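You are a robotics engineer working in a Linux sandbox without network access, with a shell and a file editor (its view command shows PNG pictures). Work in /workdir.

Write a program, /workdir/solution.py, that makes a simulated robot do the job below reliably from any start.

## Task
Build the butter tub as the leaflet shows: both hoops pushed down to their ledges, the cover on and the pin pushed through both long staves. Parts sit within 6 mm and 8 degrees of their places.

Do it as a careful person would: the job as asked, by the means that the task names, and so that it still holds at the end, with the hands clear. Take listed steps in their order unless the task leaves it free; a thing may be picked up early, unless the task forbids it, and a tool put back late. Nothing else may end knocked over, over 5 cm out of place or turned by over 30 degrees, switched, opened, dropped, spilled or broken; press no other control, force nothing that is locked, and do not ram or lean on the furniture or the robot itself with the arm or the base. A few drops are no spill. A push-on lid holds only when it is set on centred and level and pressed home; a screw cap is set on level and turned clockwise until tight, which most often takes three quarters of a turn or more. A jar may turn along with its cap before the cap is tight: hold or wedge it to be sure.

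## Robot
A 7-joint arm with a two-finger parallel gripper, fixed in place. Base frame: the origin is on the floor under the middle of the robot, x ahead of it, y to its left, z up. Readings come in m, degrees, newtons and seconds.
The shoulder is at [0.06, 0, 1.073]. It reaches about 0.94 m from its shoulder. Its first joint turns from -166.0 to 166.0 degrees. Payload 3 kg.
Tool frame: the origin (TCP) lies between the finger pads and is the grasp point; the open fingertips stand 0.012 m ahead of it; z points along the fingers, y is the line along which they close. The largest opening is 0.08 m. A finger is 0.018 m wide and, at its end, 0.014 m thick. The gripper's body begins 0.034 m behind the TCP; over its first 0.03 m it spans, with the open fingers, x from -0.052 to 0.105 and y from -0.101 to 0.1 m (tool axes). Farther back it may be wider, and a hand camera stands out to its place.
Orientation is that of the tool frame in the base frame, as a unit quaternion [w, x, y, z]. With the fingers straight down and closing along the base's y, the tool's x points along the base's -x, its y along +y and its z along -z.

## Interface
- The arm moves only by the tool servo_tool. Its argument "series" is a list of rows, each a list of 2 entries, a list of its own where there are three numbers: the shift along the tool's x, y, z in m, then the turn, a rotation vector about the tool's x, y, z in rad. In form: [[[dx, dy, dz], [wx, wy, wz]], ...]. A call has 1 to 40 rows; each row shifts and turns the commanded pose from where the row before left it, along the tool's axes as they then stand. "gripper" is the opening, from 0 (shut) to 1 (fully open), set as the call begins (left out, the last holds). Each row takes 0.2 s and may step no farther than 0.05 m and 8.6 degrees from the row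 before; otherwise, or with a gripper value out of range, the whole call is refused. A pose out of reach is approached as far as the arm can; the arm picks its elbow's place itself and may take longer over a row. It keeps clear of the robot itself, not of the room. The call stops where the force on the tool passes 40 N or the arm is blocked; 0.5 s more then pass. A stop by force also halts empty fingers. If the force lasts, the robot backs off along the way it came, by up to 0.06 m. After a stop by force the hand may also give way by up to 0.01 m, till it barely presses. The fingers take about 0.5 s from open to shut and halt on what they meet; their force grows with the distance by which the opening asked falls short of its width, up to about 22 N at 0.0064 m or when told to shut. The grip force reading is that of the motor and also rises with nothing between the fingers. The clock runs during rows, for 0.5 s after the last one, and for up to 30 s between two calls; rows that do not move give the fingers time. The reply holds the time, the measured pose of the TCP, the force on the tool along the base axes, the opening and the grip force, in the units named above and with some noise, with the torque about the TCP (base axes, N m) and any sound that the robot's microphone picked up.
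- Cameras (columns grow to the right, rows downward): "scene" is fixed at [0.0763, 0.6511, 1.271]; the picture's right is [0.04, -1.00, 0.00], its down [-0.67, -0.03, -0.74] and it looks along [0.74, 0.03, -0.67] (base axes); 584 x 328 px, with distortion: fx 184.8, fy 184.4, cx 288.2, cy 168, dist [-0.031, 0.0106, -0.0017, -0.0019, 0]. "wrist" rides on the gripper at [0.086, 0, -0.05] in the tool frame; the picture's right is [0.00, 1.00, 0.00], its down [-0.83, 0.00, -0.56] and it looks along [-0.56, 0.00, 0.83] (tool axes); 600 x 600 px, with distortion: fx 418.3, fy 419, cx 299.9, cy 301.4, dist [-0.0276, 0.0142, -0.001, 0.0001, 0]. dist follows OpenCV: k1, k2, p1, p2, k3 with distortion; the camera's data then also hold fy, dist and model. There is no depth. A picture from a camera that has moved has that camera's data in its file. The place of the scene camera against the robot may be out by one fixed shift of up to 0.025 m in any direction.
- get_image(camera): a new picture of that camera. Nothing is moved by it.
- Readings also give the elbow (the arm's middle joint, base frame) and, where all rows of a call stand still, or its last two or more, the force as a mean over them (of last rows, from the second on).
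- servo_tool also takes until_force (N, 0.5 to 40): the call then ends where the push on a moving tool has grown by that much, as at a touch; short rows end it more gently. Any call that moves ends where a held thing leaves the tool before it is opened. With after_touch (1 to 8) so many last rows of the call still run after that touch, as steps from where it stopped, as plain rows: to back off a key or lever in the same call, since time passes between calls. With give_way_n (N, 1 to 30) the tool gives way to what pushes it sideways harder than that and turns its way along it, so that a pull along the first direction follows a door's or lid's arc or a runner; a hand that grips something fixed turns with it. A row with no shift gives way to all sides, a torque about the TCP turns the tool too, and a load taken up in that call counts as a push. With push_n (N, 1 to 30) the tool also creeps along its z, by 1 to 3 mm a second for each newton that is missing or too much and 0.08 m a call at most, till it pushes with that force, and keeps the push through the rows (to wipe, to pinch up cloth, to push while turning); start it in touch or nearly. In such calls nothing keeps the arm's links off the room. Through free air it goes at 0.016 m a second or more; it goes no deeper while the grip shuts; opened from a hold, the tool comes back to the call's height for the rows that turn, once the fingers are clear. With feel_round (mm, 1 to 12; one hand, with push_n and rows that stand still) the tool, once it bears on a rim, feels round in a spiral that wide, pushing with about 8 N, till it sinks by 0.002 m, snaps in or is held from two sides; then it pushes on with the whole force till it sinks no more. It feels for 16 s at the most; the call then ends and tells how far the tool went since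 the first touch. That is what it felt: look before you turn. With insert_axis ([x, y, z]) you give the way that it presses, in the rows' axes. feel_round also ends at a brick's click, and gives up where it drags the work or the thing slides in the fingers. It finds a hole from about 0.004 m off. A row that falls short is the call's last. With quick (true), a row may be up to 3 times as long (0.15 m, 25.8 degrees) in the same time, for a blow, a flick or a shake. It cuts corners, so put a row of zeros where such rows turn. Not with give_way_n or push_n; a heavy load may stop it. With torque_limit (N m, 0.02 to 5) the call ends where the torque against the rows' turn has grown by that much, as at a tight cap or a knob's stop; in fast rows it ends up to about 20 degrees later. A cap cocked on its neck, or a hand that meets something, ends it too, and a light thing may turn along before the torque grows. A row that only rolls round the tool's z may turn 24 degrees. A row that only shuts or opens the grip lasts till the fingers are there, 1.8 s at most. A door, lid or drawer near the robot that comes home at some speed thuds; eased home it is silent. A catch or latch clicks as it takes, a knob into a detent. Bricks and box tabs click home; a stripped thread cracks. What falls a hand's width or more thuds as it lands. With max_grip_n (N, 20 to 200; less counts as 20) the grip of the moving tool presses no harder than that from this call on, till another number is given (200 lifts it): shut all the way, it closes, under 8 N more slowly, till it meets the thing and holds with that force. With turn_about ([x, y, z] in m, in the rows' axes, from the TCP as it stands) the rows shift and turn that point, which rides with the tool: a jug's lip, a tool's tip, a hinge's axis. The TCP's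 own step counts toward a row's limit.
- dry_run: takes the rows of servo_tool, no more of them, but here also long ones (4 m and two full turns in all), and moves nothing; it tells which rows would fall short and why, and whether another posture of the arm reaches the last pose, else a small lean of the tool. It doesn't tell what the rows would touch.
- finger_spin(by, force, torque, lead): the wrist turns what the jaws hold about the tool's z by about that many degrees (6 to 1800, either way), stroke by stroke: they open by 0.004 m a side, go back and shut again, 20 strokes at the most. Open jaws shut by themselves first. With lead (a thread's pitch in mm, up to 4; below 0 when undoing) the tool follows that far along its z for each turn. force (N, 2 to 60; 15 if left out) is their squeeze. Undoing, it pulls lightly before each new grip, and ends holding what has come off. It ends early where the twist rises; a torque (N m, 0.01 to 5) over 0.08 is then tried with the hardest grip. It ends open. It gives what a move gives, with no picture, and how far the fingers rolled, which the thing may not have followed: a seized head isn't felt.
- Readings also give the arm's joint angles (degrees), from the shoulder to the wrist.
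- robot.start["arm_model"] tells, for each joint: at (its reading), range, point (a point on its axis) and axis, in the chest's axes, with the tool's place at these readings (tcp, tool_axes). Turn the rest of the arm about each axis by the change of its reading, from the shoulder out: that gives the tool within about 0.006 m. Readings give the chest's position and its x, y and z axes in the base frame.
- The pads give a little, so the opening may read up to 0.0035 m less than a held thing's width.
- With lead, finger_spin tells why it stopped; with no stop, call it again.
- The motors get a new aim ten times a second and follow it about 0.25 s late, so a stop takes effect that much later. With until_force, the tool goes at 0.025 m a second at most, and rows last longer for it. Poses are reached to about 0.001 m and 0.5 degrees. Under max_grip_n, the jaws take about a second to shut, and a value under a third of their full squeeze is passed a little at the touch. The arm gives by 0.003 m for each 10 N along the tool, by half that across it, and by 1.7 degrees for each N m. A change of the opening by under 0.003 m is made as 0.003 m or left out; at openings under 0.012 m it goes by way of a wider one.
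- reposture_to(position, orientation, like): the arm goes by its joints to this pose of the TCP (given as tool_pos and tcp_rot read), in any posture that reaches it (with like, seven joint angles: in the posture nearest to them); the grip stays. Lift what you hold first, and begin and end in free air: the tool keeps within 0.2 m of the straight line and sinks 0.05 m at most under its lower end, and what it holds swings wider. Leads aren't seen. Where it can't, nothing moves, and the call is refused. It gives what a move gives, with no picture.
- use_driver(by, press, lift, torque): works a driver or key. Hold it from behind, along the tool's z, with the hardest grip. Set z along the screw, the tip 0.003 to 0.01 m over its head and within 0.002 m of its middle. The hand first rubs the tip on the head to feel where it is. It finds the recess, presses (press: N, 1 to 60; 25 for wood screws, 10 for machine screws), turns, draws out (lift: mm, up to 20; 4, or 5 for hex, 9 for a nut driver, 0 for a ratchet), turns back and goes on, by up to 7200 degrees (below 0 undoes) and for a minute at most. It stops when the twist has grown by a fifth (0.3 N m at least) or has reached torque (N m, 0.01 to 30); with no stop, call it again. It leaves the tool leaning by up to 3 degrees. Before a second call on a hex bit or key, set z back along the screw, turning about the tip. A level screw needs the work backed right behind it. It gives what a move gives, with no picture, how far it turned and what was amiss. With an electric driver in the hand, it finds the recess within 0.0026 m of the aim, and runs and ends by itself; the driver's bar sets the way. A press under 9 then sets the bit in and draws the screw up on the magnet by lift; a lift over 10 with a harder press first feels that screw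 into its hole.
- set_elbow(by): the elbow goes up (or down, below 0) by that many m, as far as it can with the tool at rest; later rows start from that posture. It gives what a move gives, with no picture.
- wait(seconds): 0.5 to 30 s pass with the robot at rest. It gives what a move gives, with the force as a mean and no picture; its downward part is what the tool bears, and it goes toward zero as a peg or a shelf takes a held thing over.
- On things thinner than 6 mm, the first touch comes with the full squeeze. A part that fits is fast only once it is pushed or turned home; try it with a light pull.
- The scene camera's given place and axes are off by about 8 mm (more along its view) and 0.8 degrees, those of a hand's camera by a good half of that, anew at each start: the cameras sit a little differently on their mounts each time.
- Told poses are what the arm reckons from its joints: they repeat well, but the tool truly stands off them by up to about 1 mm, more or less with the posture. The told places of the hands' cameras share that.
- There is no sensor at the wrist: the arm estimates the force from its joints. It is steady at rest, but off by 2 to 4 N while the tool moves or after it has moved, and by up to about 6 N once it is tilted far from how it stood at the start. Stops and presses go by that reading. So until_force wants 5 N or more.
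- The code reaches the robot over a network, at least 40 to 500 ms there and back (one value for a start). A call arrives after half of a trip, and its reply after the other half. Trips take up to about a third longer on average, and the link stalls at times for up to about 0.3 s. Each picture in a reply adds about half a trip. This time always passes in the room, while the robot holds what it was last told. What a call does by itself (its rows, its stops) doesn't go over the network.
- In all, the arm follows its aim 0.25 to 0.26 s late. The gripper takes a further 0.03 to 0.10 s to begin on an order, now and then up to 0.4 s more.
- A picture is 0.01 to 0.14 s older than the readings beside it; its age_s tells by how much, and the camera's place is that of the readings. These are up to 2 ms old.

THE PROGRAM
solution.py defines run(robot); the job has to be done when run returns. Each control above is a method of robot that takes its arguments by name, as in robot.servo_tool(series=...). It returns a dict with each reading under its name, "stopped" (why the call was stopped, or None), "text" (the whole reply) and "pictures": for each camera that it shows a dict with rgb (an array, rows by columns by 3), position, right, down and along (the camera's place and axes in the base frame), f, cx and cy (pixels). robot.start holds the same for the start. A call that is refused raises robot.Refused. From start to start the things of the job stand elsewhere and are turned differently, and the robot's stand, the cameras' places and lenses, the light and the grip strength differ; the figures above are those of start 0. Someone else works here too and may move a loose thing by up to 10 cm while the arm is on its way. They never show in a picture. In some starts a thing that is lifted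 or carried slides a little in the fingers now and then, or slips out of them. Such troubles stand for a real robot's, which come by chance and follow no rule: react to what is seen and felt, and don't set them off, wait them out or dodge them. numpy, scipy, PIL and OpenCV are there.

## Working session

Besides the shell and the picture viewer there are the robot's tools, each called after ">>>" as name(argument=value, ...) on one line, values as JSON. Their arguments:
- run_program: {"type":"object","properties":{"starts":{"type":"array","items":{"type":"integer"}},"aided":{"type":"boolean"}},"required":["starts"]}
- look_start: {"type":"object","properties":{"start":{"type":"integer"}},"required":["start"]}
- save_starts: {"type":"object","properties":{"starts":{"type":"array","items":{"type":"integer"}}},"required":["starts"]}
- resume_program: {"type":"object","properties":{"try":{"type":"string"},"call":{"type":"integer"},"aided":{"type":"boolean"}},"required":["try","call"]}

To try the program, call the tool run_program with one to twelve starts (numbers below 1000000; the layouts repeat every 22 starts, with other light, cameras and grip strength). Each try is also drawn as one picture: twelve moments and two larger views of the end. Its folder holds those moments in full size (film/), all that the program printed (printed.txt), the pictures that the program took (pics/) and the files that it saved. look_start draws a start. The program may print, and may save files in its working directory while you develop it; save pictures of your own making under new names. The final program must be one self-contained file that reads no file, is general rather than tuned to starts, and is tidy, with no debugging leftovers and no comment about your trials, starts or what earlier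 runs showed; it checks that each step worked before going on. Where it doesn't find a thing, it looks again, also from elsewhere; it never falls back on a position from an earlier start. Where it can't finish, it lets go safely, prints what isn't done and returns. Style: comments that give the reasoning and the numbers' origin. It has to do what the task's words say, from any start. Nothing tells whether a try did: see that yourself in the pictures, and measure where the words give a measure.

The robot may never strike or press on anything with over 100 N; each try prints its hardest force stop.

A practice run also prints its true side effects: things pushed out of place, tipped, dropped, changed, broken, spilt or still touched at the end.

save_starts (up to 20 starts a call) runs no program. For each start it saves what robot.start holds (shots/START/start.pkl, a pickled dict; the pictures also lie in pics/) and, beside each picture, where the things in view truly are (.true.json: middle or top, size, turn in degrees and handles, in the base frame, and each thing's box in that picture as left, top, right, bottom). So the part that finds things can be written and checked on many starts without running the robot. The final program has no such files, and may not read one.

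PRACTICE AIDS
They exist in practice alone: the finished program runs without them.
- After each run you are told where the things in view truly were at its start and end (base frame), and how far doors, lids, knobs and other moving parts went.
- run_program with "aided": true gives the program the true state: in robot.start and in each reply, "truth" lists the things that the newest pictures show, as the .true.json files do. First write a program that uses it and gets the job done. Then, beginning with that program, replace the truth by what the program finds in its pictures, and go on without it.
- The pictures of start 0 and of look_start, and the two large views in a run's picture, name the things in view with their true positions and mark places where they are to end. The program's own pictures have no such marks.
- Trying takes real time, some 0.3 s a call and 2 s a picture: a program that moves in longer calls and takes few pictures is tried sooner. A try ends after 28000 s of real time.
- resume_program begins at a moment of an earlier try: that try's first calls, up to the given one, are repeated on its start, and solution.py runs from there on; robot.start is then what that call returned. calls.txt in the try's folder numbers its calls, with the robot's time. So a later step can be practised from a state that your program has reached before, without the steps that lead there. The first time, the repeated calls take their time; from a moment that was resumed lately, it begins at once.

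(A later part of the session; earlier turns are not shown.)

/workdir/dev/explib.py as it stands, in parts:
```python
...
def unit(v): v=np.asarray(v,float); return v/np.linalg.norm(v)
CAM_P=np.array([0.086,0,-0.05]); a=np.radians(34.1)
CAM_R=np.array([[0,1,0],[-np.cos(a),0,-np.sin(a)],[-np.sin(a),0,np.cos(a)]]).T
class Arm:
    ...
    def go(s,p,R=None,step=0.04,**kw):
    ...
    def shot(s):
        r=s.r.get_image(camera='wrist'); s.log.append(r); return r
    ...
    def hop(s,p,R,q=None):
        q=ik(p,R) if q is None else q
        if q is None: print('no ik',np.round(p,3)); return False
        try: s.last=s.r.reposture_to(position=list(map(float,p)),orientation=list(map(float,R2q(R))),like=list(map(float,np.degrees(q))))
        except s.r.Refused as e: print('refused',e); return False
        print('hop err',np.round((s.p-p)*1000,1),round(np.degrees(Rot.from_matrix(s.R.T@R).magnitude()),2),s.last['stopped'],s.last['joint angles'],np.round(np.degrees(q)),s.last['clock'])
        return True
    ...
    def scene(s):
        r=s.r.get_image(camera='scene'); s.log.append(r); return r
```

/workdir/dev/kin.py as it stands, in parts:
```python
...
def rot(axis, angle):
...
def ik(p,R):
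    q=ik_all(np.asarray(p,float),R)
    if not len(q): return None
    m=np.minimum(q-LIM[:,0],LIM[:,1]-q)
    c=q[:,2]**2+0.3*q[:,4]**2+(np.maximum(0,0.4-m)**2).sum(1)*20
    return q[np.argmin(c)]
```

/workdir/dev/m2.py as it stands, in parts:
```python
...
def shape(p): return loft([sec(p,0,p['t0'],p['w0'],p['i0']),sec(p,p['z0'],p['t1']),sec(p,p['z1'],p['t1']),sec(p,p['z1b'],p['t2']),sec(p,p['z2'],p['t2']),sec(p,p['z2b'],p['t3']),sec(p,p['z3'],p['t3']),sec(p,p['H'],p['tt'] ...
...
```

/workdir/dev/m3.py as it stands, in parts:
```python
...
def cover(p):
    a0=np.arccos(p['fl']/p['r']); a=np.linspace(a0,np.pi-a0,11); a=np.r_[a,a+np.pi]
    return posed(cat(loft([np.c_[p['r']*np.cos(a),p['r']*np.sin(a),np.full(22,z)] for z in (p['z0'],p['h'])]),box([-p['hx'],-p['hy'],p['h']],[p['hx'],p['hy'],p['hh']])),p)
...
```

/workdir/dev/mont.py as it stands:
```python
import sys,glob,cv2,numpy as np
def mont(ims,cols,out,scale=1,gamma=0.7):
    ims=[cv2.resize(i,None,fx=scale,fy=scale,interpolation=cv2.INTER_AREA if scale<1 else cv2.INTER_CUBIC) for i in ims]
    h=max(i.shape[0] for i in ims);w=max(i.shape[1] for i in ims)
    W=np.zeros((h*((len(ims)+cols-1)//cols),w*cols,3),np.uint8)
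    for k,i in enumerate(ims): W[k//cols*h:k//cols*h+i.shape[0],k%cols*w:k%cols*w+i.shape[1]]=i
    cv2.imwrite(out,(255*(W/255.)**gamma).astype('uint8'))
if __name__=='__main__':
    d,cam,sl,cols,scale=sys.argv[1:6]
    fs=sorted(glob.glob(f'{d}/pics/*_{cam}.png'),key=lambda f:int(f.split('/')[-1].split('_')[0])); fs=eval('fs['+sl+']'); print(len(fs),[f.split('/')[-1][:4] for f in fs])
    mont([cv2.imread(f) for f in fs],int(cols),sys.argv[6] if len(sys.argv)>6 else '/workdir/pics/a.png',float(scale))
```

View /workdir/pics/a.png

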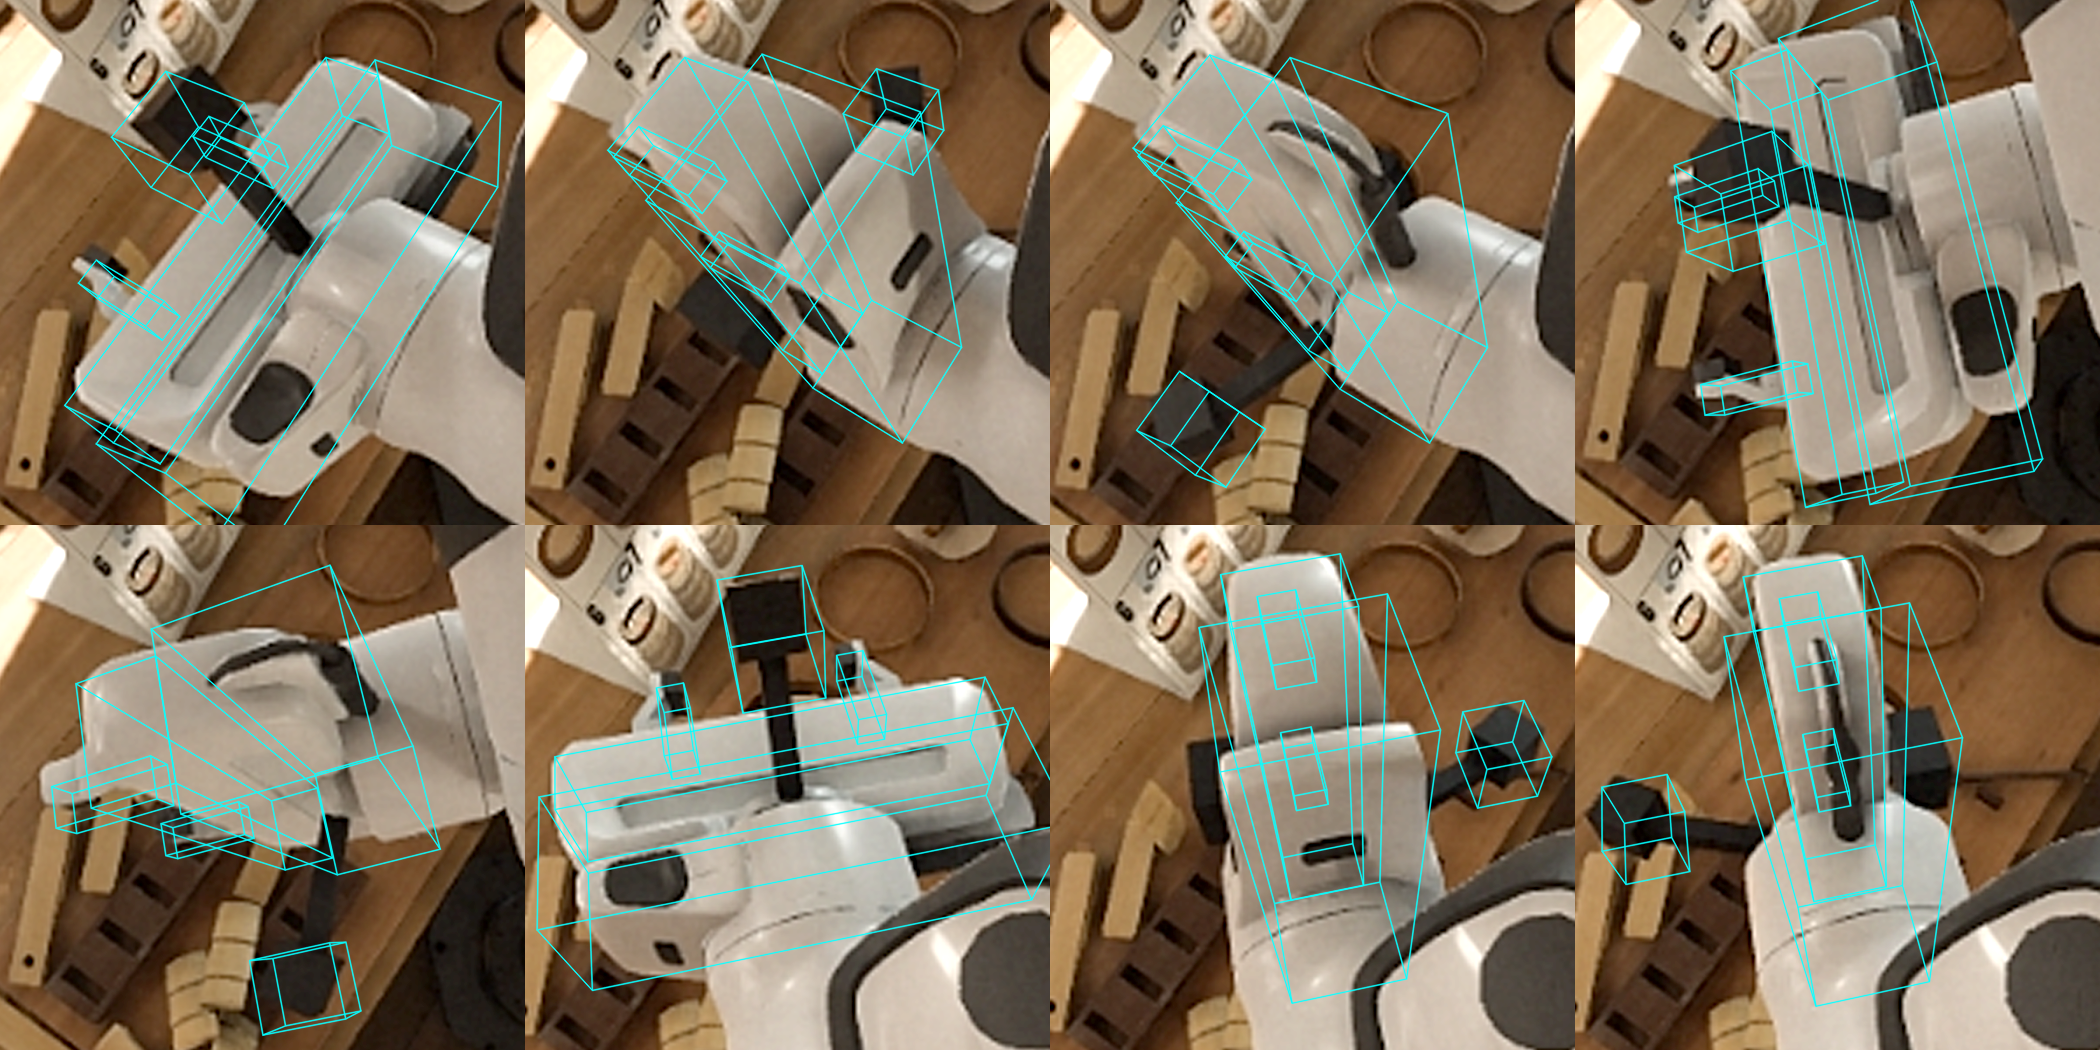

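```bash
cd /workdir && cat dev/kin.py dev/explib.py > solution.py; cat >> solution.py <<'E'
def run(robot):
    t=time.time()
    A=Arm(robot)
    sc=robot.start['pictures']['scene']; C=sc['position']
    def aim(eye,at):
        z=unit(np.array(at)-eye); best=None
        for a in np.arange(0,6.28,0.3):
            x=unit(np.cross([0,0,1],z)); y=np.cross(z,x)
            R=np.column_stack([x,y,z])@rot(2,a)@CAM_R.T; p=eye-R@CAM_P; q=ik(p,R)
            if q is not None:
                c=np.abs(q-np.radians(A.last['joint angles'])).sum()
                if best is None or c<best[0]: best=c,p,R
        if A.hop(*best[1:]): A.shot()
    A.go(A.p+[0,0,0.15])
    aim(np.array([0.4,0.3,1.2]),C)
    aim(np.array([0.4,0.4,1.3]),np.array([-0.1,0.3,1.35]))
    print(time.time()-t, A.last['clock'])
    # sweep the hand through the camera's place
    R=rot(2,np.radians(60))@np.diag([-1.,1,-1])
    A.hop(C+[0.25,-0.1,-0.06],R)
    r=robot.dry_run(series=[[list(R.T@np.array([-0.25,0.1,0])),[0,0,0]]]); print(r)
    r=A.go(C+[0,0,-0.06],R,until_force=8); print(r['text'])
    A.scene()
    print(time.time()-t, A.last['clock'])
    r=robot.dry_run(series=[[list(R.T@np.array([0,0.5,0])),[0,0,0]]]); print(r)
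    r=robot.wait(seconds=20); print(r['text'])
    print(time.time()-t)
E
```

```text
(no output)
```

>>> run_program(starts=[0])

```text
start 0: the program ran to its end; ended at 47 s after 11 calls; force stops 0; side effects: none; picture: runs/006_start0/film.png
truly, at the start (base frame, m): long stave middle [0.381, 0.594, 0.734], turned 12.0 degrees; short stave middle [0.177, 0.463, 0.731], turned -53.0 degrees; short stave middle [0.421, 0.486, 0.754], turned -147.0 degrees; short stave middle [0.349, 0.367, 0.753], turned -148.0 degrees; short stave middle [0.483, 0.135, 0.746], turned 120.0 degrees; long stave middle [0.245, 0.66, 0.727], turned -30.0 degrees; short stave middle [0.477, 0.227, 0.736], turned 48.0 degrees; short stave middle [0.402, 0.523, 0.792], turned -112.0 degrees; short stave middle [0.457, 0.205, 0.753], turned 139.0 degrees; short stave middle [0.5, 0.316, 0.792], turned -115.0 degrees; light hoop middle [0.735, 0.149, 0.738], turned -45.0 degrees; dark hoop middle [0.756, -0.138, 0.738], turned -125.0 degrees; tub cover middle [0.897, 0.043, 0.746], turned -67.0 degrees; locking pin middle [0.575, 0.455, 0.733], turned -128.0 degrees; stave board middle [0.559, 0.219, 0.736], turned -45.0 degrees; tub bottom middle [0.594, 0.255, 0.744], turned -45.0 degrees
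truly, at the end (base frame, m): long stave middle [0.381, 0.594, 0.734], turned 12.0 degrees; short stave middle [0.177, 0.463, 0.731], turned -53.0 degrees; short stave middle [0.349, 0.367, 0.753], turned -148.0 degrees; short stave middle [0.483, 0.135, 0.746], turned 120.0 degrees; long stave middle [0.245, 0.66, 0.727], turned -30.0 degrees; short stave middle [0.477, 0.227, 0.736], turned 48.0 degrees; short stave middle [0.402, 0.523, 0.792], turned -112.0 degrees; short stave middle [0.457, 0.205, 0.753], turned 139.0 degrees; short stave middle [0.5, 0.316, 0.792], turned -115.0 degrees
go err [-0.2 -0.4  0.4] 0.11 None [0.9, -36.3, -0.5, 136.7, -0.3, 79.5, 0.5] []
hop err [ 0.  -0.2 -0.5] 0.28 None [30.4, -23.9, -2.2, 130.9, 64.8, 86.6, -124.9] [  28.  -24.   -1.  131.   65.   87. -125.] 5.5
hop err [ 0.1  0.1 -0.2] 0.32 None [36.3, 11.6, -1.5, 73.4, 51.8, 141.1, -137.1] [  38.   12.   -4.   73.   52.  141. -137.] 8.6
5.653547525405884 8.6
hop err [-0.2  0.3 -0.7] 0.38 None [63.4, 9.8, 1.1, 85.4, -0.4, 85.0, 4.6] [58. 10.  7. 86. -1. 85.  5.] 13.3
{'stopped': None, 'text': 'every row is in reach', 'every row is in reach': '', 'pictures': {}}
go err [ 0.3 -0.7  1.8] 0.15 None [78.2, 18.5, 13.1, 73.5, -4.0, 88.5, 30.8] []
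clock: 25.2
tool_pos: [0.0766, 0.6504, 1.2128]
tcp_rot: [-0.001, -0.499, 0.866, 0.0]
force: [0.2, -0.2, 1.0]
moment: [0.05, 0.21, -0.11]
finger_gap: 0.08
finger_force: 0.0
joint angles: [78.2, 18.5, 13.1, 73.5, -4.0, 88.5, 30.8]
elbow: [0.0779, 0.1758, 1.347]
joints allow a turn about the tool's z of: [90.0, -250.0]
chest position: [0.0001, -0.0, 1.0731]
chest axes: [[1.0, 0.0, 0.0], [0.0, 1.0, 0.0], [0.0, 0.0, 1.0]]
10.611911535263062 25.2
{'stopped': None, 'text': 'would fall short: row 1 (row 1: the arm is stretched; short by 0.432 m and 0.0 degrees; no clear posture reaches the last pose from here)', 'would fall short': 'row 1 (row 1: the arm is stretched; short by 0.432 m and 0.0 degrees; no clear posture reaches the last pose from here)', 'pictures': {}}
clock: 46.7
tool_pos: [0.0767, 0.6505, 1.2128]
tcp_rot: [-0.002, -0.5, 0.866, 0.001]
force: [0.4, -0.4, 0.8]
mean force: [0.35, -0.35, 0.9]
moment: [0.08, 0.23, -0.1]
finger_gap: 0.08
finger_force: 0.0
joint angles: [78.2, 18.4, 13.1, 73.5, -3.9, 88.5, 30.8]
elbow: [0.0779, 0.1758, 1.347]
chest position: [0.0001, -0.0, 1.0731]
chest axes: [[1.0, 0.0, 0.0], [0.0, 1.0, 0.0], [0.0, 0.0, 1.0]]
15.326934576034546
```

```bash
cd /workdir; python3 dev/mont.py $(ls -d runs/* | tail -1) wrist 1: 2 0.7
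```

```text
2 ['004_', '006_']
```

View /workdir/pics/a.png

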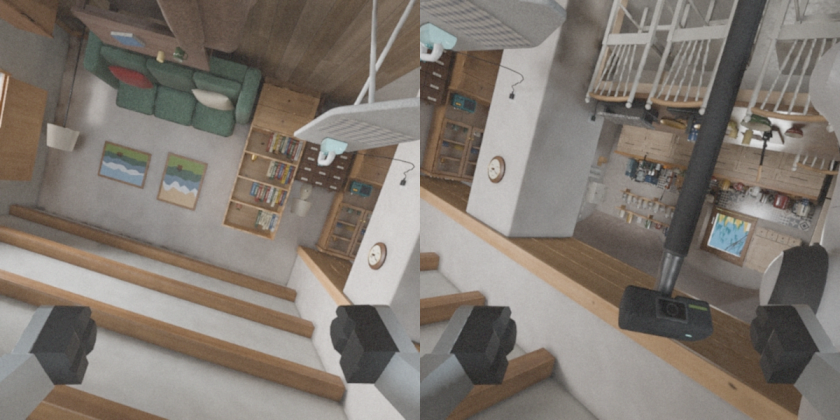

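```bash
mkdir -p /workdir/dev/src && cd /workdir/dev && cat > src/10_geometry.py <<'E'
import cv2
import numpy as np
from scipy.spatial.transform import Rotation

# ------------------------------------------------------------------ geometry
# Lengths are in m and angles in rad unless a name says otherwise. A pose is a
# 4 x 4 matrix. A box is a 5 x 3 array: its three axes, its middle, its half sizes.

MM = 0.001
DEG = np.pi / 180
UP = np.array([0.0, 0.0, 1.0])
norm = np.linalg.norm


def unit(v):
    v = np.asarray(v, float)
    return v / (norm(v, axis=-1, keepdims=True) + 1e-12)


def dot(a, b):
    return np.einsum("...i,...i->...", a, b)


def rot(axis, angle):
    """Rotation matrices about x, y or z (axis 0, 1, 2)."""
    angle = np.asarray(angle, float)
    i, j = (axis + 1) % 3, (axis + 2) % 3
    R = np.zeros(angle.shape + (3, 3))
    R[..., axis, axis] = 1
    R[..., i, i] = R[..., j, j] = np.cos(angle)
    R[..., j, i] = np.sin(angle)
    R[..., i, j] = -R[..., j, i]
    return R


def from_rotvec(w):
    return Rotation.from_rotvec(w).as_matrix()


def to_rotvec(R):
    return Rotation.from_matrix(R).as_rotvec()


def axes(z, x):
    """The right-handed frame with this z, and its x as near to the given x as can be."""
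    z = unit(z)
    y = unit(np.cross(z, x))
    return np.stack([np.cross(y, z), y, z + 0 * y], -1)


def pose(R=np.eye(3), p=(0, 0, 0)):
    R, p = np.asarray(R, float), np.asarray(p, float)
    T = np.zeros(np.broadcast_shapes(R.shape[:-2], p.shape[:-1]) + (4, 4))
    T[..., :3, :3], T[..., :3, 3], T[..., 3, 3] = R, p, 1
    return T


def inv(T):
    Rt = np.swapaxes(T[..., :3, :3], -1, -2)
    return pose(Rt, -(Rt @ T[..., :3, 3:])[..., 0])


def apply(T, points):
    return np.asarray(points, float) @ np.swapaxes(T[..., :3, :3], -1, -2) + (
        T[:3, 3] if T.ndim == 2 else T[..., None, :3, 3])


def shifted(T, by):
    return pose(T[..., :3, :3], T[..., :3, 3] + by)


def heading(v):
    return np.arctan2(v[..., 1], v[..., 0])


def level_dir(angle):
    return rot(2, angle)[..., 0]


def angle_between(a, b):
    return np.arccos(np.clip(dot(unit(a), unit(b)), -1, 1))


def apart(A, B):
    """Distance and angle between two poses."""
    return norm(A[:3, 3] - B[:3, 3]), norm(to_rotvec(A[:3, :3].T @ B[:3, :3]))


def between(A, B, step, turn):
    """Poses on the straight way from A to B (A left out), at most step and turn apart."""
    w = to_rotvec(A[:3, :3].T @ B[:3, :3])
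    way = B[:3, 3] - A[:3, 3]
    n = int(max(1, np.ceil(norm(way) / step), np.ceil(norm(w) / turn)))
    f = np.arange(1, n + 1)[:, None] / n
    return pose(A[:3, :3] @ from_rotvec(f * w), A[:3, 3] + f * way)


def box(x, y, z):
    """A box from its spans along x, y and z in mm."""
    lo, hi = np.sort(np.array([x, y, z], float).T, 0) * MM
    return np.vstack([np.eye(3), (lo + hi) / 2, (hi - lo) / 2])


def placed(T, boxes):
    """Boxes (n) carried by one pose or by many: the result is (..., n, 5, 3)."""
    out = boxes @ np.swapaxes(T[..., None, :3, :3], -1, -2)
    out[..., 3, :] += T[..., None, :3, 3]
    out[..., 4, :] = boxes[..., 4, :]
    return out


def grown(boxes, by):
    out = boxes.copy()
    out[..., 4, :] += by
    return out


SIGNS = np.array([[x, y, z] for x in (-1, 1) for y in (-1, 1) for z in (-1, 1)], float)
NO_BOXES = np.zeros((0, 5, 3))


def corners(boxes):
    return boxes[..., 3:4, :] + (SIGNS * boxes[..., 4:5, :]) @ boxes[..., :3, :]


def point_gaps(points, boxes):
    """Distance of each point (n) from each box (m), 0 inside: (n, m)."""
    local = points @ boxes[:, :3].reshape(-1, 3).T - dot(boxes[:, :3], boxes[:, 3:4]).ravel()
    out = np.maximum(np.abs(local) - boxes[:, 4].ravel(), 0).reshape(len(points), len(boxes), 3)
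    return np.sqrt(dot(out, out))


def pair_gaps(a, b):
    """Gap between boxes a[i] and b[i] by the 15 separating axes; below 0 where they overlap."""
    R = a[:, :3] @ np.swapaxes(b[:, :3], 1, 2)
    A = np.abs(R)
    t = dot(a[:, :3], (b[:, 3] - a[:, 3])[:, None])
    ha, hb = a[:, 4], b[:, 4]
    best = np.maximum((np.abs(t) - ha - dot(A, hb[:, None])).max(1),
                      (np.abs((t[:, None] @ R)[:, 0]) - hb - (ha[:, None] @ A)[:, 0]).max(1))
    i, j = [1, 2, 0], [2, 0, 1]
    reach = np.abs(t[:, j, None] * R[:, i] - t[:, i, None] * R[:, j])
    width = (ha[:, i, None] * A[:, j] + ha[:, j, None] * A[:, i]
             + hb[:, None, i] * A[:, :, j] + hb[:, None, j] * A[:, :, i])
    length = np.sqrt(np.maximum(1 - R * R, 0))
    crossed = np.where(length > 0.05, (reach - width) / np.maximum(length, 0.05), -np.inf)
    return np.maximum(best, crossed.max((1, 2)))


def gaps(moving, fixed, far=0.03):
    """For each moving box, the gap to the nearest fixed box, cut off at far."""
    flat = moving.reshape(-1, 5, 3)
    out = np.full(len(flat), float(far))
    for s in range(0, len(flat), 4000):
        a = flat[s:s + 4000]
        reach = norm(a[:, 4], axis=1) + far
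        lo, hi = (a[:, 3] - reach[:, None]).min(0), (a[:, 3] + reach[:, None]).max(0)
        span = (np.abs(fixed[:, :3]) * fixed[:, 4, :, None]).sum(1)
        b = fixed[((fixed[:, 3] + span > lo) & (fixed[:, 3] - span < hi)).all(1)]
        i, j = np.nonzero(point_gaps(a[:, 3], b) < reach[:, None])
        if len(i):
            np.minimum.at(out, s + i, pair_gaps(a[i], b[j]))
    return out.reshape(moving.shape[:-2])


def hidden(eye, points, boxes):
    """Which points have one of the boxes between them and the eye."""
    if not len(boxes) or not len(points):
        return np.zeros(len(points), bool)
    start = dot(boxes[:, :3], eye - boxes[:, 3:4])
    way = ((points - eye) @ boxes[:, :3].reshape(-1, 3).T).reshape(len(points), -1, 3)
    way = 1 / np.where(np.abs(way) < 1e-9, 1e-9, way)
    mid, half = -start * way, boxes[:, 4] * np.abs(way)
    enter, leave = (mid - half).max(2), (mid + half).min(2)
    return ((enter < leave) & (enter < 1) & (leave > 0)).any(1)


E
cat > src/30_arm.py <<'E'
# ------------------------------------------------------------------ the arm's kinematics and bulk
# Link vectors with all joints at 0, as they follow from robot.start["arm_model"].

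SHOULDER = np.array([0.06, 0.0, 1.073])
UPPER_ARM = np.array([0.0825, 0.0, 0.316])
FOREARM = np.array([-0.0825, 0.0, 0.384])
WRIST_TO_TCP = np.array([-0.088, 0.0, 0.207])
LIMITS = DEG * np.array([[-164, 164], [-99, 99], [-164, 164], [6, 174],
                         [-164, 164], [-33, 179], [-209, 119]], float)
FULL_OPENING = 0.08

# The hand in the tool frame. The outer spans are the data sheet's; the steps
# between them were measured in pictures of the hand.
HAND = np.array([
    box((-21, 21), (-101, 101), (-64, -34)),     # body, near the fingers
    box((-32, 32), (-104, 102), (-104, -64)),    # body, behind
    box((-52, -20), (-23, 23), (-95, -46)),      # box on its back
    box((72, 106), (-17, 17), (-85, -44)),       # camera
    box((30, 80), (-8, 8), (-108, -66)),         # camera's stalk
    box((-45, 45), (-102, 45), (-158, -100)),    # flange with its grip
])
WRIST_BULK = np.array([box((-132, 48), (-56, 56), (-82, 51))])
FOREARM_BULK = np.array([box((-56, 56), (-60, 130), (-260, 53))])
# The robot's own column and the camera pole behind it, in the base frame.
ROBOT_BULK = np.array([box((-160, 160), (-150, 150), (600, 1200))])
# The wrist camera in the tool frame: its right, down and along axes and its place.
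CAMERA = pose(axes((-0.56, 0, 0.83), (0, 1, 0)), (0.086, 0, -0.05))


def fingers(opening):
    """Each finger as three boxes: it is 14 mm thick at its end and 27 mm at its root."""
    y = opening / 2 / MM
    return np.array([box((-w, w), (s * y, s * (y + thick)), z) for s in (-1, 1)
                     for w, thick, z in ((9, 14, (0, 12)), (9.5, 18, (-12, 0)), (11, 27, (-34, -12)))])


def hand_boxes(opening):
    return np.concatenate([fingers(opening), HAND])


def chain(q):
    """The frames after each joint, and the places of elbow, wrist and TCP."""
    frames = [rot(2, q[..., 0])]
    for joint, axis in enumerate((1, 2, 1, 2, 1, 2), 1):
        frames.append(frames[-1] @ rot(axis, q[..., joint]))
    elbow = SHOULDER + frames[2] @ UPPER_ARM
    wrist = elbow + frames[3] @ FOREARM
    return frames, elbow, wrist, wrist + frames[5] @ WRIST_TO_TCP


def tool_pose(q):
    frames, _, _, tcp = chain(q)
    return pose(frames[6], tcp)


def link_boxes(q):
    frames, _, wrist, _ = chain(q)
    return np.concatenate([placed(pose(frames[5], wrist), WRIST_BULK),
                           placed(pose(frames[4], wrist), FOREARM_BULK)], -3)


def joint_room(q):
    return np.minimum(q - LIMITS[:, 0], LIMITS[:, 1] - q)


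def posture_cost(q):
    """Low for an upright elbow, far from the joints' stops and from full stretch (joint 4 at 27 degrees)."""
    return (0.5 * q[..., 2] ** 2 + 0.1 * q[..., 4] ** 2
            + 15 * (np.maximum(0, 0.35 - joint_room(q)) ** 2).sum(-1)
            + 8 * np.maximum(0, 55 * DEG - q[..., 3]) ** 2)


def postures(T, steps=110):
    """All postures that reach a pose, best first. For a given joint 7 the rest has a closed form."""
    q7 = np.linspace(*LIMITS[6], steps)
    R6 = T[:3, :3] @ rot(2, -q7)
    to_wrist = T[:3, 3] - R6 @ WRIST_TO_TCP - SHOULDER
    a, b = norm(UPPER_ARM), norm(FOREARM)
    straight = np.arctan2(UPPER_ARM[0], UPPER_ARM[2]) - np.arctan2(FOREARM[0], FOREARM[2])
    with np.errstate(invalid="ignore"):
        q4 = straight + np.arccos((dot(to_wrist, to_wrist) - a * a - b * b) / (2 * a * b))
        in4 = rot(1, -q4) @ UPPER_ARM + FOREARM
        in6 = (to_wrist[:, None] @ R6)[:, 0]
        q5 = np.arcsin(-in6[:, 1] / in4[:, 0])
    k = np.tile(np.flatnonzero(np.isfinite(q5)), 2)
    q5 = q5[k]
    q5[len(k) // 2:] = -q5[len(k) // 2:] % (2 * np.pi) - np.pi
    q6 = np.arctan2(in4[k, 0] * np.cos(q5), in4[k, 2]) - np.arctan2(in6[k, 0], in6[k, 2])
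    q6 = (q6 + np.pi / 2) % (2 * np.pi) - np.pi / 2
    R3 = R6[k] @ rot(1, -q6) @ rot(2, -q5) @ rot(1, -q4[k])
    q = np.concatenate([np.stack([
        np.arctan2(s * R3[:, 1, 2], s * R3[:, 0, 2]), s * np.arccos(np.clip(R3[:, 2, 2], -1, 1)),
        np.arctan2(s * R3[:, 2, 1], -s * R3[:, 2, 0]), q4[k], q5, q6, q7[k]], -1) for s in (1, -1)])
    q = q[(joint_room(q).min(1) > 6 * DEG) & (q[:, 3] > 36 * DEG) & (np.abs(q[:, 2]) < 75 * DEG)]
    return q[np.argsort(posture_cost(q))]


def follow(q, poses):
    """The postures along close-set poses by least joint motion, as the servo goes; None if it cannot."""
    out = []
    for T in poses:
        before = q
        for _ in range(6):
            frames, elbow, wrist, tcp = chain(q)
            E = T[:3, :3] @ frames[6].T
            error = np.r_[T[:3, 3] - tcp, (E - E.T)[[2, 0, 1], [1, 2, 0]] / 2]
            if norm(error) < 0.002:
                break
            spin = np.array([F[:, 2 - k % 2] for k, F in enumerate(frames)])
            lever = tcp - np.array([SHOULDER, SHOULDER, SHOULDER, elbow, wrist, wrist, tcp])
            J = np.hstack([np.cross(spin, lever), spin]).T
            q = q + J.T @ np.linalg.solve(J @ J.T + 1e-4 * np.eye(6), error)
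        else:
            return None
        if joint_room(q).min() < 2 * DEG or q[3] < 32 * DEG or np.abs(q - before).max() > 25 * DEG:
            return None
        out.append(q)
    return np.array(out)


E
cat src/10_geometry.py src/30_arm.py > t.py; cat >> t.py <<'E'
import time
q=np.radians([76.2, 33.0, 13.3, 75.3, 1.0, 91.2, 44.6]);T=tool_pose(q)
t=time.time();Q=postures(T);print(time.time()-t,len(Q),np.abs(tool_pose(Q)-T).max(),np.degrees(Q[0]))
t=time.time();P=between(T,shifted(T,[0,-0.1,-0.2]),0.03,0.1);F=follow(q,P);print(time.time()-t,len(P),np.degrees(F[-1]))
rng=np.random.default_rng(0)
a=placed(pose(Rotation.random(2000).as_matrix(),rng.normal(size=(2000,3))*0.05),np.array([box((-10,10),(-20,20),(-50,50))]))
b=np.array([box((-30,30),(-5,5),(-20,20))])
t=time.time();g=gaps(a,b,0.1)[:,0];print(time.time()-t)
u=rng.uniform(-1,1,(20000,3)); u[np.arange(20000),rng.integers(0,3,20000)]=rng.choice([-1,1],20000)
for i in range(6): print(round(g[i],4),point_gaps(a[i,0,3]+(u*a[i,0,4])@a[i,0,:3],b).min().round(4))
E
python3 t.py; grep -o '"position.*along[^f]*' ../runs/004_start1/pics/000_wrist.json
```

```text
0.0006058216094970703 16 4.440892098500626e-16 [86.20457318 32.41586836 -0.54638761 75.20398711  7.54458841 91.56146158
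 40.76146789]
0.0017094612121582031 8 [ 73.90163546  29.88793563  12.54311669 112.34656438   1.29617161
  57.51410183  41.1151036 ]
0.002708911895751953
0.0007 0.0008
-0.0309 0.0
0.014 0.0141
0.0159 0.0159
0.0466 0.0536
0.0018 0.0019
"position": [0.3411, 0.3535, 1.1072], "right": [0.0013, 1.0, -0.0017], "down": [0.8267, -0.0001, 0.5626], "along": [0.5626, -0.0021, -0.8267], "
```

```bash
cd /workdir/dev && ls . src && cat > src/20_parts.py <<'E'
# ------------------------------------------------------------------ the kit
# Sizes in mm, measured by fitting these same outlines to close pictures of the parts.


def loft(rings, caps=True):
    """Edges (start, end and both face normals) of a solid stacked from counter-clockwise rings along z."""
    S = np.asarray(rings, float) * MM
    nxt = np.roll(S, -1, 1)
    side = unit(np.cross(unit(nxt[1:] - S[:-1]), unit(S[1:] - nxt[:-1])))
    cap = np.tile(UP, (1, S.shape[1], 1))
    faces = np.concatenate([-cap if caps else side[:1], side, cap])
    groups = ((S, S[:-1]), (nxt, S[1:]), (faces[:-1], side), (faces[1:], np.roll(side, 1, 1)))
    return np.stack([np.concatenate([g.reshape(-1, 3) for g in group]) for group in groups], 1)


def outline(ring, z, inward=False):
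    """The top edge of an upright wall; inward where the wall faces the ring's middle."""
    A = np.c_[ring, np.full(len(ring), z)] * MM
    B = np.roll(A, -1, 0)
    wall = np.cross(unit(B - A), UP)
    return np.stack([A, B, np.tile(UP, (len(A), 1)), -wall if inward else wall], 1)


def circle(radius, n=48, phase=0.0):
    return radius * level_dir(phase + np.arange(n) * 2 * np.pi / n)[:, :2]


def rectangle(x, y):
    return np.array([(x[0], y[0]), (x[1], y[0]), (x[1], y[1]), (x[0], y[1])], float)


def at_height(ring, z):
    return np.c_[ring, np.full(len(ring), z)]


def carried(T, edges):
    return np.concatenate([apply(T, edges[:, :2]), edges[:, 2:] @ T[:3, :3].T], 1)


def ring_boxes(inner, outer, z, n=20):
    half = (inner + outer) / 2 * np.tan(np.pi / n)
    return placed(pose(rot(2, np.arange(n) * 2 * np.pi / n)),
                  np.array([box((inner, outer), (-half, half), z)]))[:, 0]


def disc_boxes(apothem, z, n=10):
    """A regular polygon as the union of the strips between its opposite sides."""
    half = apothem * np.tan(np.pi / n)
    return placed(pose(rot(2, np.arange(n // 2) * 2 * np.pi / n)),
                  np.array([box((-apothem, apothem), (-half, half), z)]))[:, 0]


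class Shape:
    """A part's edges as sample points, the boxes round it, and boxes within it that hide its far edges."""

    def __init__(self, name, edges, boxes, core=NO_BOXES, step=0.006):
        self.name, self.boxes, self.core = name, np.array(boxes), np.array(core)
        edges = np.concatenate(edges)
        length = norm(edges[:, 1] - edges[:, 0], axis=1)
        bend = angle_between(edges[:, 2], edges[:, 3])
        keep = (length > 1.5 * MM) & (bend > 2 * DEG)
        edges, length, bend = edges[keep], length[keep], bend[keep]
        count = np.maximum(1, np.round(length / step)).astype(int)
        e = np.repeat(np.arange(len(edges)), count)
        f = np.concatenate([(np.arange(c) + 0.5) / c for c in count])[:, None]
        self.points = edges[e, 0] + f * (edges[e, 1] - edges[e, 0])
        self.along = unit(edges[e, 1] - edges[e, 0])
        self.normals = edges[e, 2:]
        self.length = (length / count)[e]
        # The facets of a round surface show only where they form its outline.
        self.crease = bend[e] > 32 * DEG
        tips = corners(self.boxes).reshape(-1, 3)
        self.middle = (tips.min(0) + tips.max(0)) / 2


def stave_shape(name, height):
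    """Origin: foot of the flat inner face. x points out of the tub and z up the stave."""
    def section(z, thick, cut=0.0, inner=0.0):
        # The sides are bevelled by 18 degrees (ten staves); the outer face is an arc.
        corner = thick - 3.1 * (56 + thick) / 70
        half = [17.5 + 0.325 * x - cut for x in (inner, corner)]
        arc = [(thick - (thick - corner) * s * s, half[1] * s, z) for s in np.linspace(-1, 1, 5)]
        return [(inner, half[0], z), (inner, -half[0], z)] + arc

    edges = [loft([section(0, 12.7, 2.7, 2.3), section(5.5, 14), section(52, 14), section(55, 11),
                   section(95, 11), section(98, 8), section(height - 5, 8), section(height, 6)])]
    if name == "long stave":
        for x, sign in ((0, -1), (8, 1)):
            rim = outline(circle(HOLE_RADIUS / MM, 12), 0, inward=True)
            edges.append(carried(pose(axes((sign, 0, 0), UP), (x * MM, 0, HOLE_HEIGHT)), rim))
    steps = ((14, 21, (0, 55)), (11, 20, (55, 98)), (8, 19.2, (98, height)))
    shape = Shape(name, edges, [box((0, t), (-w, w), z) for t, w, z in steps],
                  [box((0.4, t - 3.2), (-17.3, 17.3), (max(z[0] - 3, 5), z[1] - 3)) for t, _, z in steps])
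    shape.height = height * MM
    return shape


def hoop_shape(name, inner):
    """Origin: middle of the lower rim. The wall is 4.5 mm thick and 17 mm high."""
    outer = inner + 4.5
    rims = np.concatenate([outline(circle(outer), 17), outline(circle(inner), 17, inward=True)])
    lower = carried(pose(rot(0, np.pi), (0, 0, 17 * MM)), rims)
    shape = Shape(name, [rims, lower], ring_boxes(inner, outer, (0, 17)),
                  ring_boxes(inner + 1, outer - 1.5, (1, 16)), step=0.009)
    shape.radius = (inner + outer) / 2 * MM
    return shape


def cover_shape():
    """Origin: middle of the plug's underside. x runs along the handle, from flat to flat."""
    first = np.arccos(53.4 / 62.9)
    angles = np.linspace(first, np.pi - first, 15)
    rim = 62.9 * level_dir(np.r_[angles, angles + np.pi])[:, :2]
    handle = rectangle((-39.5, 39.5), (-7.4, 7.4))
    edges = [loft([at_height(rim, 8), at_height(rim, 17)]),
             loft([at_height(handle, 17), at_height(handle, 32)], caps=False)]
    grip = box((-39.5, 39.5), (-7.4, 7.4), (17, 32))
    boxes = [grip, box((-53.4, 53.4), (-40, 40), (0, 17)), box((-42, 42), (-54, 54), (0, 17)),
             box((-25, 25), (-62, 62), (8, 17))]
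    core = [grown(grip, -0.5 * MM), box((-52, 52), (-33, 33), (9, 16.5)), box((-33, 33), (-52, 52), (9, 16.5))]
    return Shape("cover", edges, boxes, core, step=0.008)


def pin_shape():
    """Origin: the tip. z runs to the head."""
    profile = ((3, 0), (5, 5), (5, 145), (9.9, 145.01), (9.9, 171.5))
    return Shape("pin", [loft([at_height(circle(r, 20), z) for r, z in profile])],
                 [box((-5, 5), (-5, 5), (0, 145)), box((-9.5, 9.5), (-9.5, 9.5), (145, 171.5))],
                 [box((-3.3, 3.3), (-3.3, 3.3), (1, 146)), box((-6.8, 6.8), (-6.8, 6.8), (145.5, 171))])


def bottom_shape():
    """Origin: middle of the underside. x points at one of the ten flats of the floor."""
    floor = circle(53.1 / np.cos(np.pi / 10), 10, np.pi / 10)
    edges = [outline(floor, 26), outline(circle(74.5), 28), outline(circle(71.05), 28, inward=True)]
    return Shape("tub bottom", edges,
                 np.concatenate([ring_boxes(71, 74.5, (0, 28)), disc_boxes(54.5, (0, 26))]), step=0.008)


def board_shape():
    """Origin: on the board's face where the tub belongs. The two racks lie toward -x."""
    edges = [outline(rectangle((-430, 430), (-215, 115)), 0)]
    boxes = [box((-430, 430), (-215, 115), (-12, 0))]
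    for y in RACK_ROWS:
        edges.append(outline(rectangle((-400, -130), (y - 31, y + 31)), RACK_HEIGHT))
        boxes.append(box((-400, -130), (y - 31, y + 31), (0, RACK_HEIGHT)))
        edges += [outline(rectangle((x - 8, x + 8), (y - 23.5, y + 23.5)), RACK_HEIGHT, inward=True)
                  for x in RACK_SLOTS]
    boxes += [box((x - 6, x + 6), (-176, -146), (0, 23)) for x in (-47, 30)]     # the pin's rests
    return Shape("board", edges, boxes, step=0.012)


RACK_ROWS, RACK_SLOTS, RACK_HEIGHT = (5, -135), (-375, -320, -265, -210, -155), 21.5
BOARD_THICKNESS = 0.010
HOLE_HEIGHT, HOLE_RADIUS = 0.160, 0.0065
SHORT, LONG = stave_shape("short stave", 125), stave_shape("long stave", 180)
LIGHT_HOOP, DARK_HOOP = hoop_shape("light hoop", 66.6), hoop_shape("dark hoop", 63.6)
COVER, PIN, BOTTOM, BOARD = cover_shape(), pin_shape(), bottom_shape(), board_shape()


class Part:
    """A shape and the pose at which it was last seen."""

    def __init__(self, shape, T):
        self.shape, self.T = shape, T
        self.score = 0.0

    @property
    def boxes(self):
        return placed(self.T, self.shape.boxes)

    @property
    def middle(self):
        return apply(self.T, self.shape.middle)


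def boxes_of(parts):
    return np.concatenate([NO_BOXES] + [part.boxes for part in parts])


E
cat > src/40_vision.py <<'E'
# ------------------------------------------------------------------ pictures, and fitting outlines to them


class Mount:
    """How far the hand camera truly sits from its told place, in its own axes."""

    def __init__(self):
        self.offset = np.eye(4)


class View:
    """A picture with its lens distortion taken out, and the camera's pose."""

    def __init__(self, picture, mount=None, opening=None):
        rgb = np.asarray(picture["rgb"])
        self.size = np.array(rgb.shape[1::-1])
        self.f = np.array([picture["f"], picture.get("fy", picture["f"])])
        self.centre = np.array([picture["cx"], picture["cy"]])
        K = np.array([[self.f[0], 0, self.centre[0]], [0, self.f[1], self.centre[1]], [0, 0, 1]])
        self.rgb = cv2.undistort(rgb, K, np.array(picture.get("dist", np.zeros(5)), float))
        frame = np.column_stack([picture[k] for k in ("right", "down", "along")])
        self.told = pose(Rotation.from_matrix(frame).as_matrix(), picture["position"])
        self.mount = mount or Mount()
        self.free = np.zeros(rgb.shape[:2], np.uint8)
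        self.free[5:-5, 5:-5] = 1
        if opening is not None:
            self.blank(placed(self.told @ inv(CAMERA), grown(fingers(opening), 2 * MM)))
        # Brightness and two colour differences: wood on wood may differ in colour alone.
        mix = np.float32([[0.3, 0.55, 0.15], [1, -1, 0], [0, -1, 1]])
        self.colour = cv2.transform(cv2.GaussianBlur(self.rgb.astype(np.float32), (0, 0), 0.7), mix)

    @property
    def T(self):
        return self.told @ self.mount.offset

    @property
    def eye(self):
        return self.T[:3, 3]

    def blank(self, boxes):
        """Leave out what these boxes cover."""
        for tips in corners(boxes):
            cv2.fillConvexPoly(self.free, cv2.convexHull(self.pixels(tips).astype(np.int32)), 0)

    def local(self, points):
        T = self.T
        return (points - T[:3, 3]) @ T[:3, :3]

    def pixels(self, points):
        X = self.local(points)
        return X[..., :2] / np.maximum(X[..., 2:], 1e-3) * self.f + self.centre

    def rays(self, pixels):
        flat = (pixels - self.centre) / self.f
        return np.concatenate([flat, np.ones_like(flat[..., :1])], -1) @ self.T[:3, :3].T

    def lookup(self, image, pixels):
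        """The image's values at the nearest pixels; beyond the picture, those at its border."""
        u = np.clip(pixels + 0.5, 0, self.size - 1).astype(int)
        return image[u[..., 1], u[..., 0]]

    def shows(self, points):
        return self.lookup(self.free, self.pixels(points)) > 0

    def sample(self, pixels, image=None):
        """Interpolated values on a grid of pixels (rows, columns, 2)."""
        return cv2.remap(self.colour if image is None else image, pixels.astype(np.float32), None,
                         cv2.INTER_LINEAR, borderMode=cv2.BORDER_REPLICATE)


E
cat > src/60_motion.py <<'E'
# ------------------------------------------------------------------ moving the arm


class Trouble(Exception):
    """A step did not go as planned; the caller looks again and tries anew."""


class Arm:
    """The robot's controls in terms of poses in the base frame."""

    def __init__(self, robot):
        self.robot = robot
        self.mount = Mount()
        self.note(robot.start)

    def note(self, reply):
        w, x, y, z = reply["tcp_rot"]
        self.T = pose(Rotation.from_quat([x, y, z, w]).as_matrix(), reply["tool_pos"])
        self.q = np.array(reply["joint angles"]) * DEG
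        self.opening = reply["finger_gap"]
        self.force = np.array(reply.get("mean force", reply["force"]))
        self.stopped = reply["stopped"]

    def call(self, control, **arguments):
        try:
            self.note(getattr(self.robot, control)(**arguments))
        except self.robot.Refused as refusal:
            raise Trouble(f"{control} was refused: {refusal}") from refusal

    def servo(self, *goals, step=0.04, turn=8 * DEG, rest=0, **options):
        """Straight ways from goal to goal, in rows of 0.2 s, and so many rows at rest after them."""
        rows, here = [], self.T
        for goal in goals:
            for T in between(here, goal, step, turn):
                move = inv(here) @ T
                rows.append([move[:3, 3].tolist(), to_rotvec(move[:3, :3]).tolist()])
                here = T
        rows += [[[0.0] * 3, [0.0] * 3]] * rest
        for first in range(0, len(rows), 40):
            self.call("servo_tool", series=rows[first:first + 40], **options)
            if self.stopped:
                break

    def grip(self, opening, **options):
        self.servo(rest=1, gripper=float(np.clip(opening / FULL_OPENING, 0, 1)), **options)

    def swing(self, q):
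        """Go by the joints. Pieces of 80 degrees at most keep the tool on the way that was checked."""
        start = self.q
        pieces = int(np.ceil(np.abs((q - start) * [1, 1, 1, 1, 1, 1, 0.5]).max() / (80 * DEG)))
        for k in range(1, pieces + 1):
            via = start + (q - start) * k / pieces
            T = tool_pose(via)
            x, y, z, w = Rotation.from_matrix(T[:3, :3]).as_quat().tolist()
            self.call("reposture_to", position=T[:3, 3].tolist(), orientation=[w, x, y, z],
                      like=(via / DEG).tolist())
            if self.stopped:
                raise Trouble(f"the arm was stopped on its way: {self.stopped}")

    def picture(self):
        return View(self.robot.get_image(camera="wrist")["pictures"]["wrist"], self.mount, self.opening)


def room_on_way(q, tool, obstacles, far=0.03):
    """The least gap of the tool's boxes and the wrist's links over a run of postures."""
    boxes = np.concatenate([placed(tool_pose(q), tool), link_boxes(q)], -3)
    return gaps(boxes, obstacles, far).min()


def joint_line(a, b):
    n = int(np.ceil(np.abs(b - a).max() / (4 * DEG))) + 2
    return np.linspace(a, b, n)


def straight_way(q, goal, tool, obstacles, margin):
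    """The postures of a straight servo move if it keeps the margin, or the gap it starts with; else None."""
    way = follow(q, between(tool_pose(q), goal, 0.02, 8 * DEG))
    if way is None:
        return None
    margin = min(margin, room_on_way(q, tool, obstacles) - 0.5 * MM, room_on_way(way[-1], tool, obstacles) - 0.5 * MM)
    return way if room_on_way(way, tool, obstacles) >= margin else None


def ways_up(q, tool, obstacles):
    """Postures that a straight move up from q reaches, lowest first; far out it also draws the hand in."""
    T = tool_pose(q)
    inward = unit((SHOULDER - T[:3, 3]) * [1, 1, 0])
    found = [q]
    for rise in (0.05, 0.1, 0.16, 0.22, 0.3):
        for pull in (0, 0.35, 0.8, -0.4):
            way = straight_way(q, shifted(T, rise * (UP + pull * inward)), tool, obstacles, 0.01)
            if way is not None:
                found.append(way[-1])
                break
    return found


def route(start, goal, tool, obstacles):
    """A clear way between two postures: [] for a straight move, else the postures between which to swing."""
    way = straight_way(start, tool_pose(goal), tool, obstacles, 0.02)
    if way is not None and np.abs(way[-1] - goal)[3:].max() < 8 * DEG:
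        return []
    ups, downs = ways_up(start, tool, obstacles), ways_up(goal, tool, obstacles)
    pairs = sorted(((i, j) for i in range(len(ups)) for j in range(len(downs))), key=sum)
    for i, j in pairs:
        if room_on_way(joint_line(ups[i], downs[j]), tool, obstacles, 0.05) > 0.035:
            return [ups[i], downs[j]]
    # Failing that, swing by way of a posture with the hand high, level and drawn in.
    for i, j in pairs[::-1][:4]:
        high = np.array([(start[0] + goal[0]) / 2, -10 * DEG, 0, 95 * DEG, 0, 95 * DEG, (start[6] + goal[6]) / 2])
        line = np.concatenate([joint_line(ups[i], high), joint_line(high, downs[j])])
        if room_on_way(line, tool, obstacles, 0.05) > 0.025:
            return [ups[i], high, downs[j]]
    return None


def travel(arm, q, goal, tool, obstacles):
    """Bring the tool to the goal pose in about the posture q."""
    stops = route(arm.q, q, tool, obstacles)
    if stops is None:
        raise Trouble("no clear way for the arm")
    if stops:
        if np.abs(stops[0] - arm.q).max() > 1e-6:
            arm.servo(tool_pose(stops[0]))
        for stop in stops[1:]:
            if not arm.stopped:
                arm.swing(stop)
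    if not arm.stopped and np.any(np.greater(apart(arm.T, goal), (1.5 * MM, 1 * DEG))):
        arm.servo(goal)
    if arm.stopped or apart(arm.T, goal)[0] > 6 * MM:
        raise Trouble(f"the arm did not get there: {arm.stopped}")


def viewpoints(arm, eye, target, tool, obstacles, rolls=None):
    """Postures that put the camera at the eye, looking at the target, the nearest first."""
    look = unit(target - eye)
    base = axes(look, np.cross(eye - SHOULDER, UP))
    found = []
    for roll in np.arange(-180, 180, 20) * DEG if rolls is None else rolls:
        T = pose(base @ rot(2, roll), eye) @ inv(CAMERA)
        q = postures(T)
        if len(q):
            cost = posture_cost(q) + 0.5 * np.abs((q - arm.q) * [1, 1, 1, 1, 1, 1, 0.6]).max(1)
            found.append((cost.min(), q[cost.argmin()], T))
    found.sort(key=lambda f: f[0])
    return (f for f in found if room_on_way(f[1], tool, obstacles) > 0.02)


def look(arm, eye, target, obstacles, rolls=None):
    """Take a picture from about this eye: nearer the robot or higher where it has to be. None if there is no way."""
    tool = hand_boxes(arm.opening)
    inward = unit((SHOULDER - eye) * [1, 1, 0])
    for pull, rise in ((0, 0), (0, 0.04), (0.05, 0), (0.05, 0.06), (0.1, 0), (0.1, 0.1), (0.16, 0.03), (0.24, 0.03)):
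        for _, (_, q, T) in zip(range(2), viewpoints(arm, eye + pull * inward + rise * UP, target, tool, obstacles, rolls)):
            try:
                travel(arm, q, T, tool, obstacles)
            except Trouble:
                continue
            # A picture may be 0.14 s older than its readings, so the hand has to be at rest.
            arm.servo(rest=1)
            return arm.picture()
    return None


E
cat src/10_geometry.py src/20_parts.py src/30_arm.py src/40_vision.py src/60_motion.py > ../solution.py; cat >> ../solution.py <<'E'
import time,json
def run(robot):
    arm=Arm(robot); t=time.time()
    T=robot.start['truth']
    st=[x for x in T if 'stave' in x['name'] and 'board' not in x['name']]
    b=[x for x in T if x['name']=='tub bottom']; bd=[x for x in T if x['name']=='stave board']
    if not b:
        c=np.mean([x['centre'] for x in T],0); d=unit((c-SHOULDER)*[1,1,0])
        arm.servo(shifted(arm.T,[0,0,1.1-arm.T[2,3]]))
        look(arm,c-0.15*d+0.45*UP,c,np.array([box((-2000,2000),(-2000,2000),(0,1000))]))
        T=robot.get_image(camera='wrist')['truth']; b=[x for x in T if x['name']=='tub bottom']
    b=b[0]; B=pose(rot(2,b['yaw']*DEG),b['centre'][:2]+[0.73])
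    json.dump(T,open('truth.json','w'))
    obs=np.array([box((-2000,2000),(-2000,2000),(0,940))]); obs=np.concatenate([obs,ROBOT_BULK,placed(B,np.array([box((-200,500),(120,500),(0,280))]))])
    if arm.T[2,3]<1.05: arm.servo(shifted(arm.T,[0,0,1.05-arm.T[2,3]]))
    P=lambda *a: apply(B,a)
    n=0
    for eye,rolls in [((0,-0.17,0.33),[0,20*DEG,-20*DEG]),((0.15,-0.03,0.33),[90*DEG,70*DEG,110*DEG]),((-0.15,-0.03,0.33),[-90*DEG,-70*DEG,-110*DEG]),((0,0.02,0.36),[np.pi,160*DEG,-160*DEG])]:
        v=look(arm,P(*eye),P(0,0,0.02),obs,rolls); print('cal',v is not None,np.round(arm.q/DEG),time.time()-t)
    for x in (-0.52,-0.39,-0.26,-0.13,0.02,0.19,0.36):
        for y,ty in ((-0.2,-0.1),(0.0,0.05))[::1 if n%2 else -1]:
            v=look(arm,P(x,y,0.39),P(x*0.92,ty,0),obs); print(x,y,v is not None and np.round(apply(inv(B),v.eye),2),np.round(arm.q/DEG),time.time()-t)
        n+=1
    for x in (0.3,0.15,0.0,-0.15):
        v=look(arm,P(x,-0.1,0.40),P(x*0.8,0.25,0.1),obs); print(x,v is not None and np.round(apply(inv(B),v.eye),2),np.round(arm.q/DEG),time.time()-t)
E
```

```text
.:
D1.npy
ba.py
explib.py
gfit.py
kin.py
m1.py
m2.py
m3.py
m4.py
m5.py
meas.py
mont.py
src
stave.pkl
t.py
tub.pkl

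src:
10_geometry.py
30_arm.py
```

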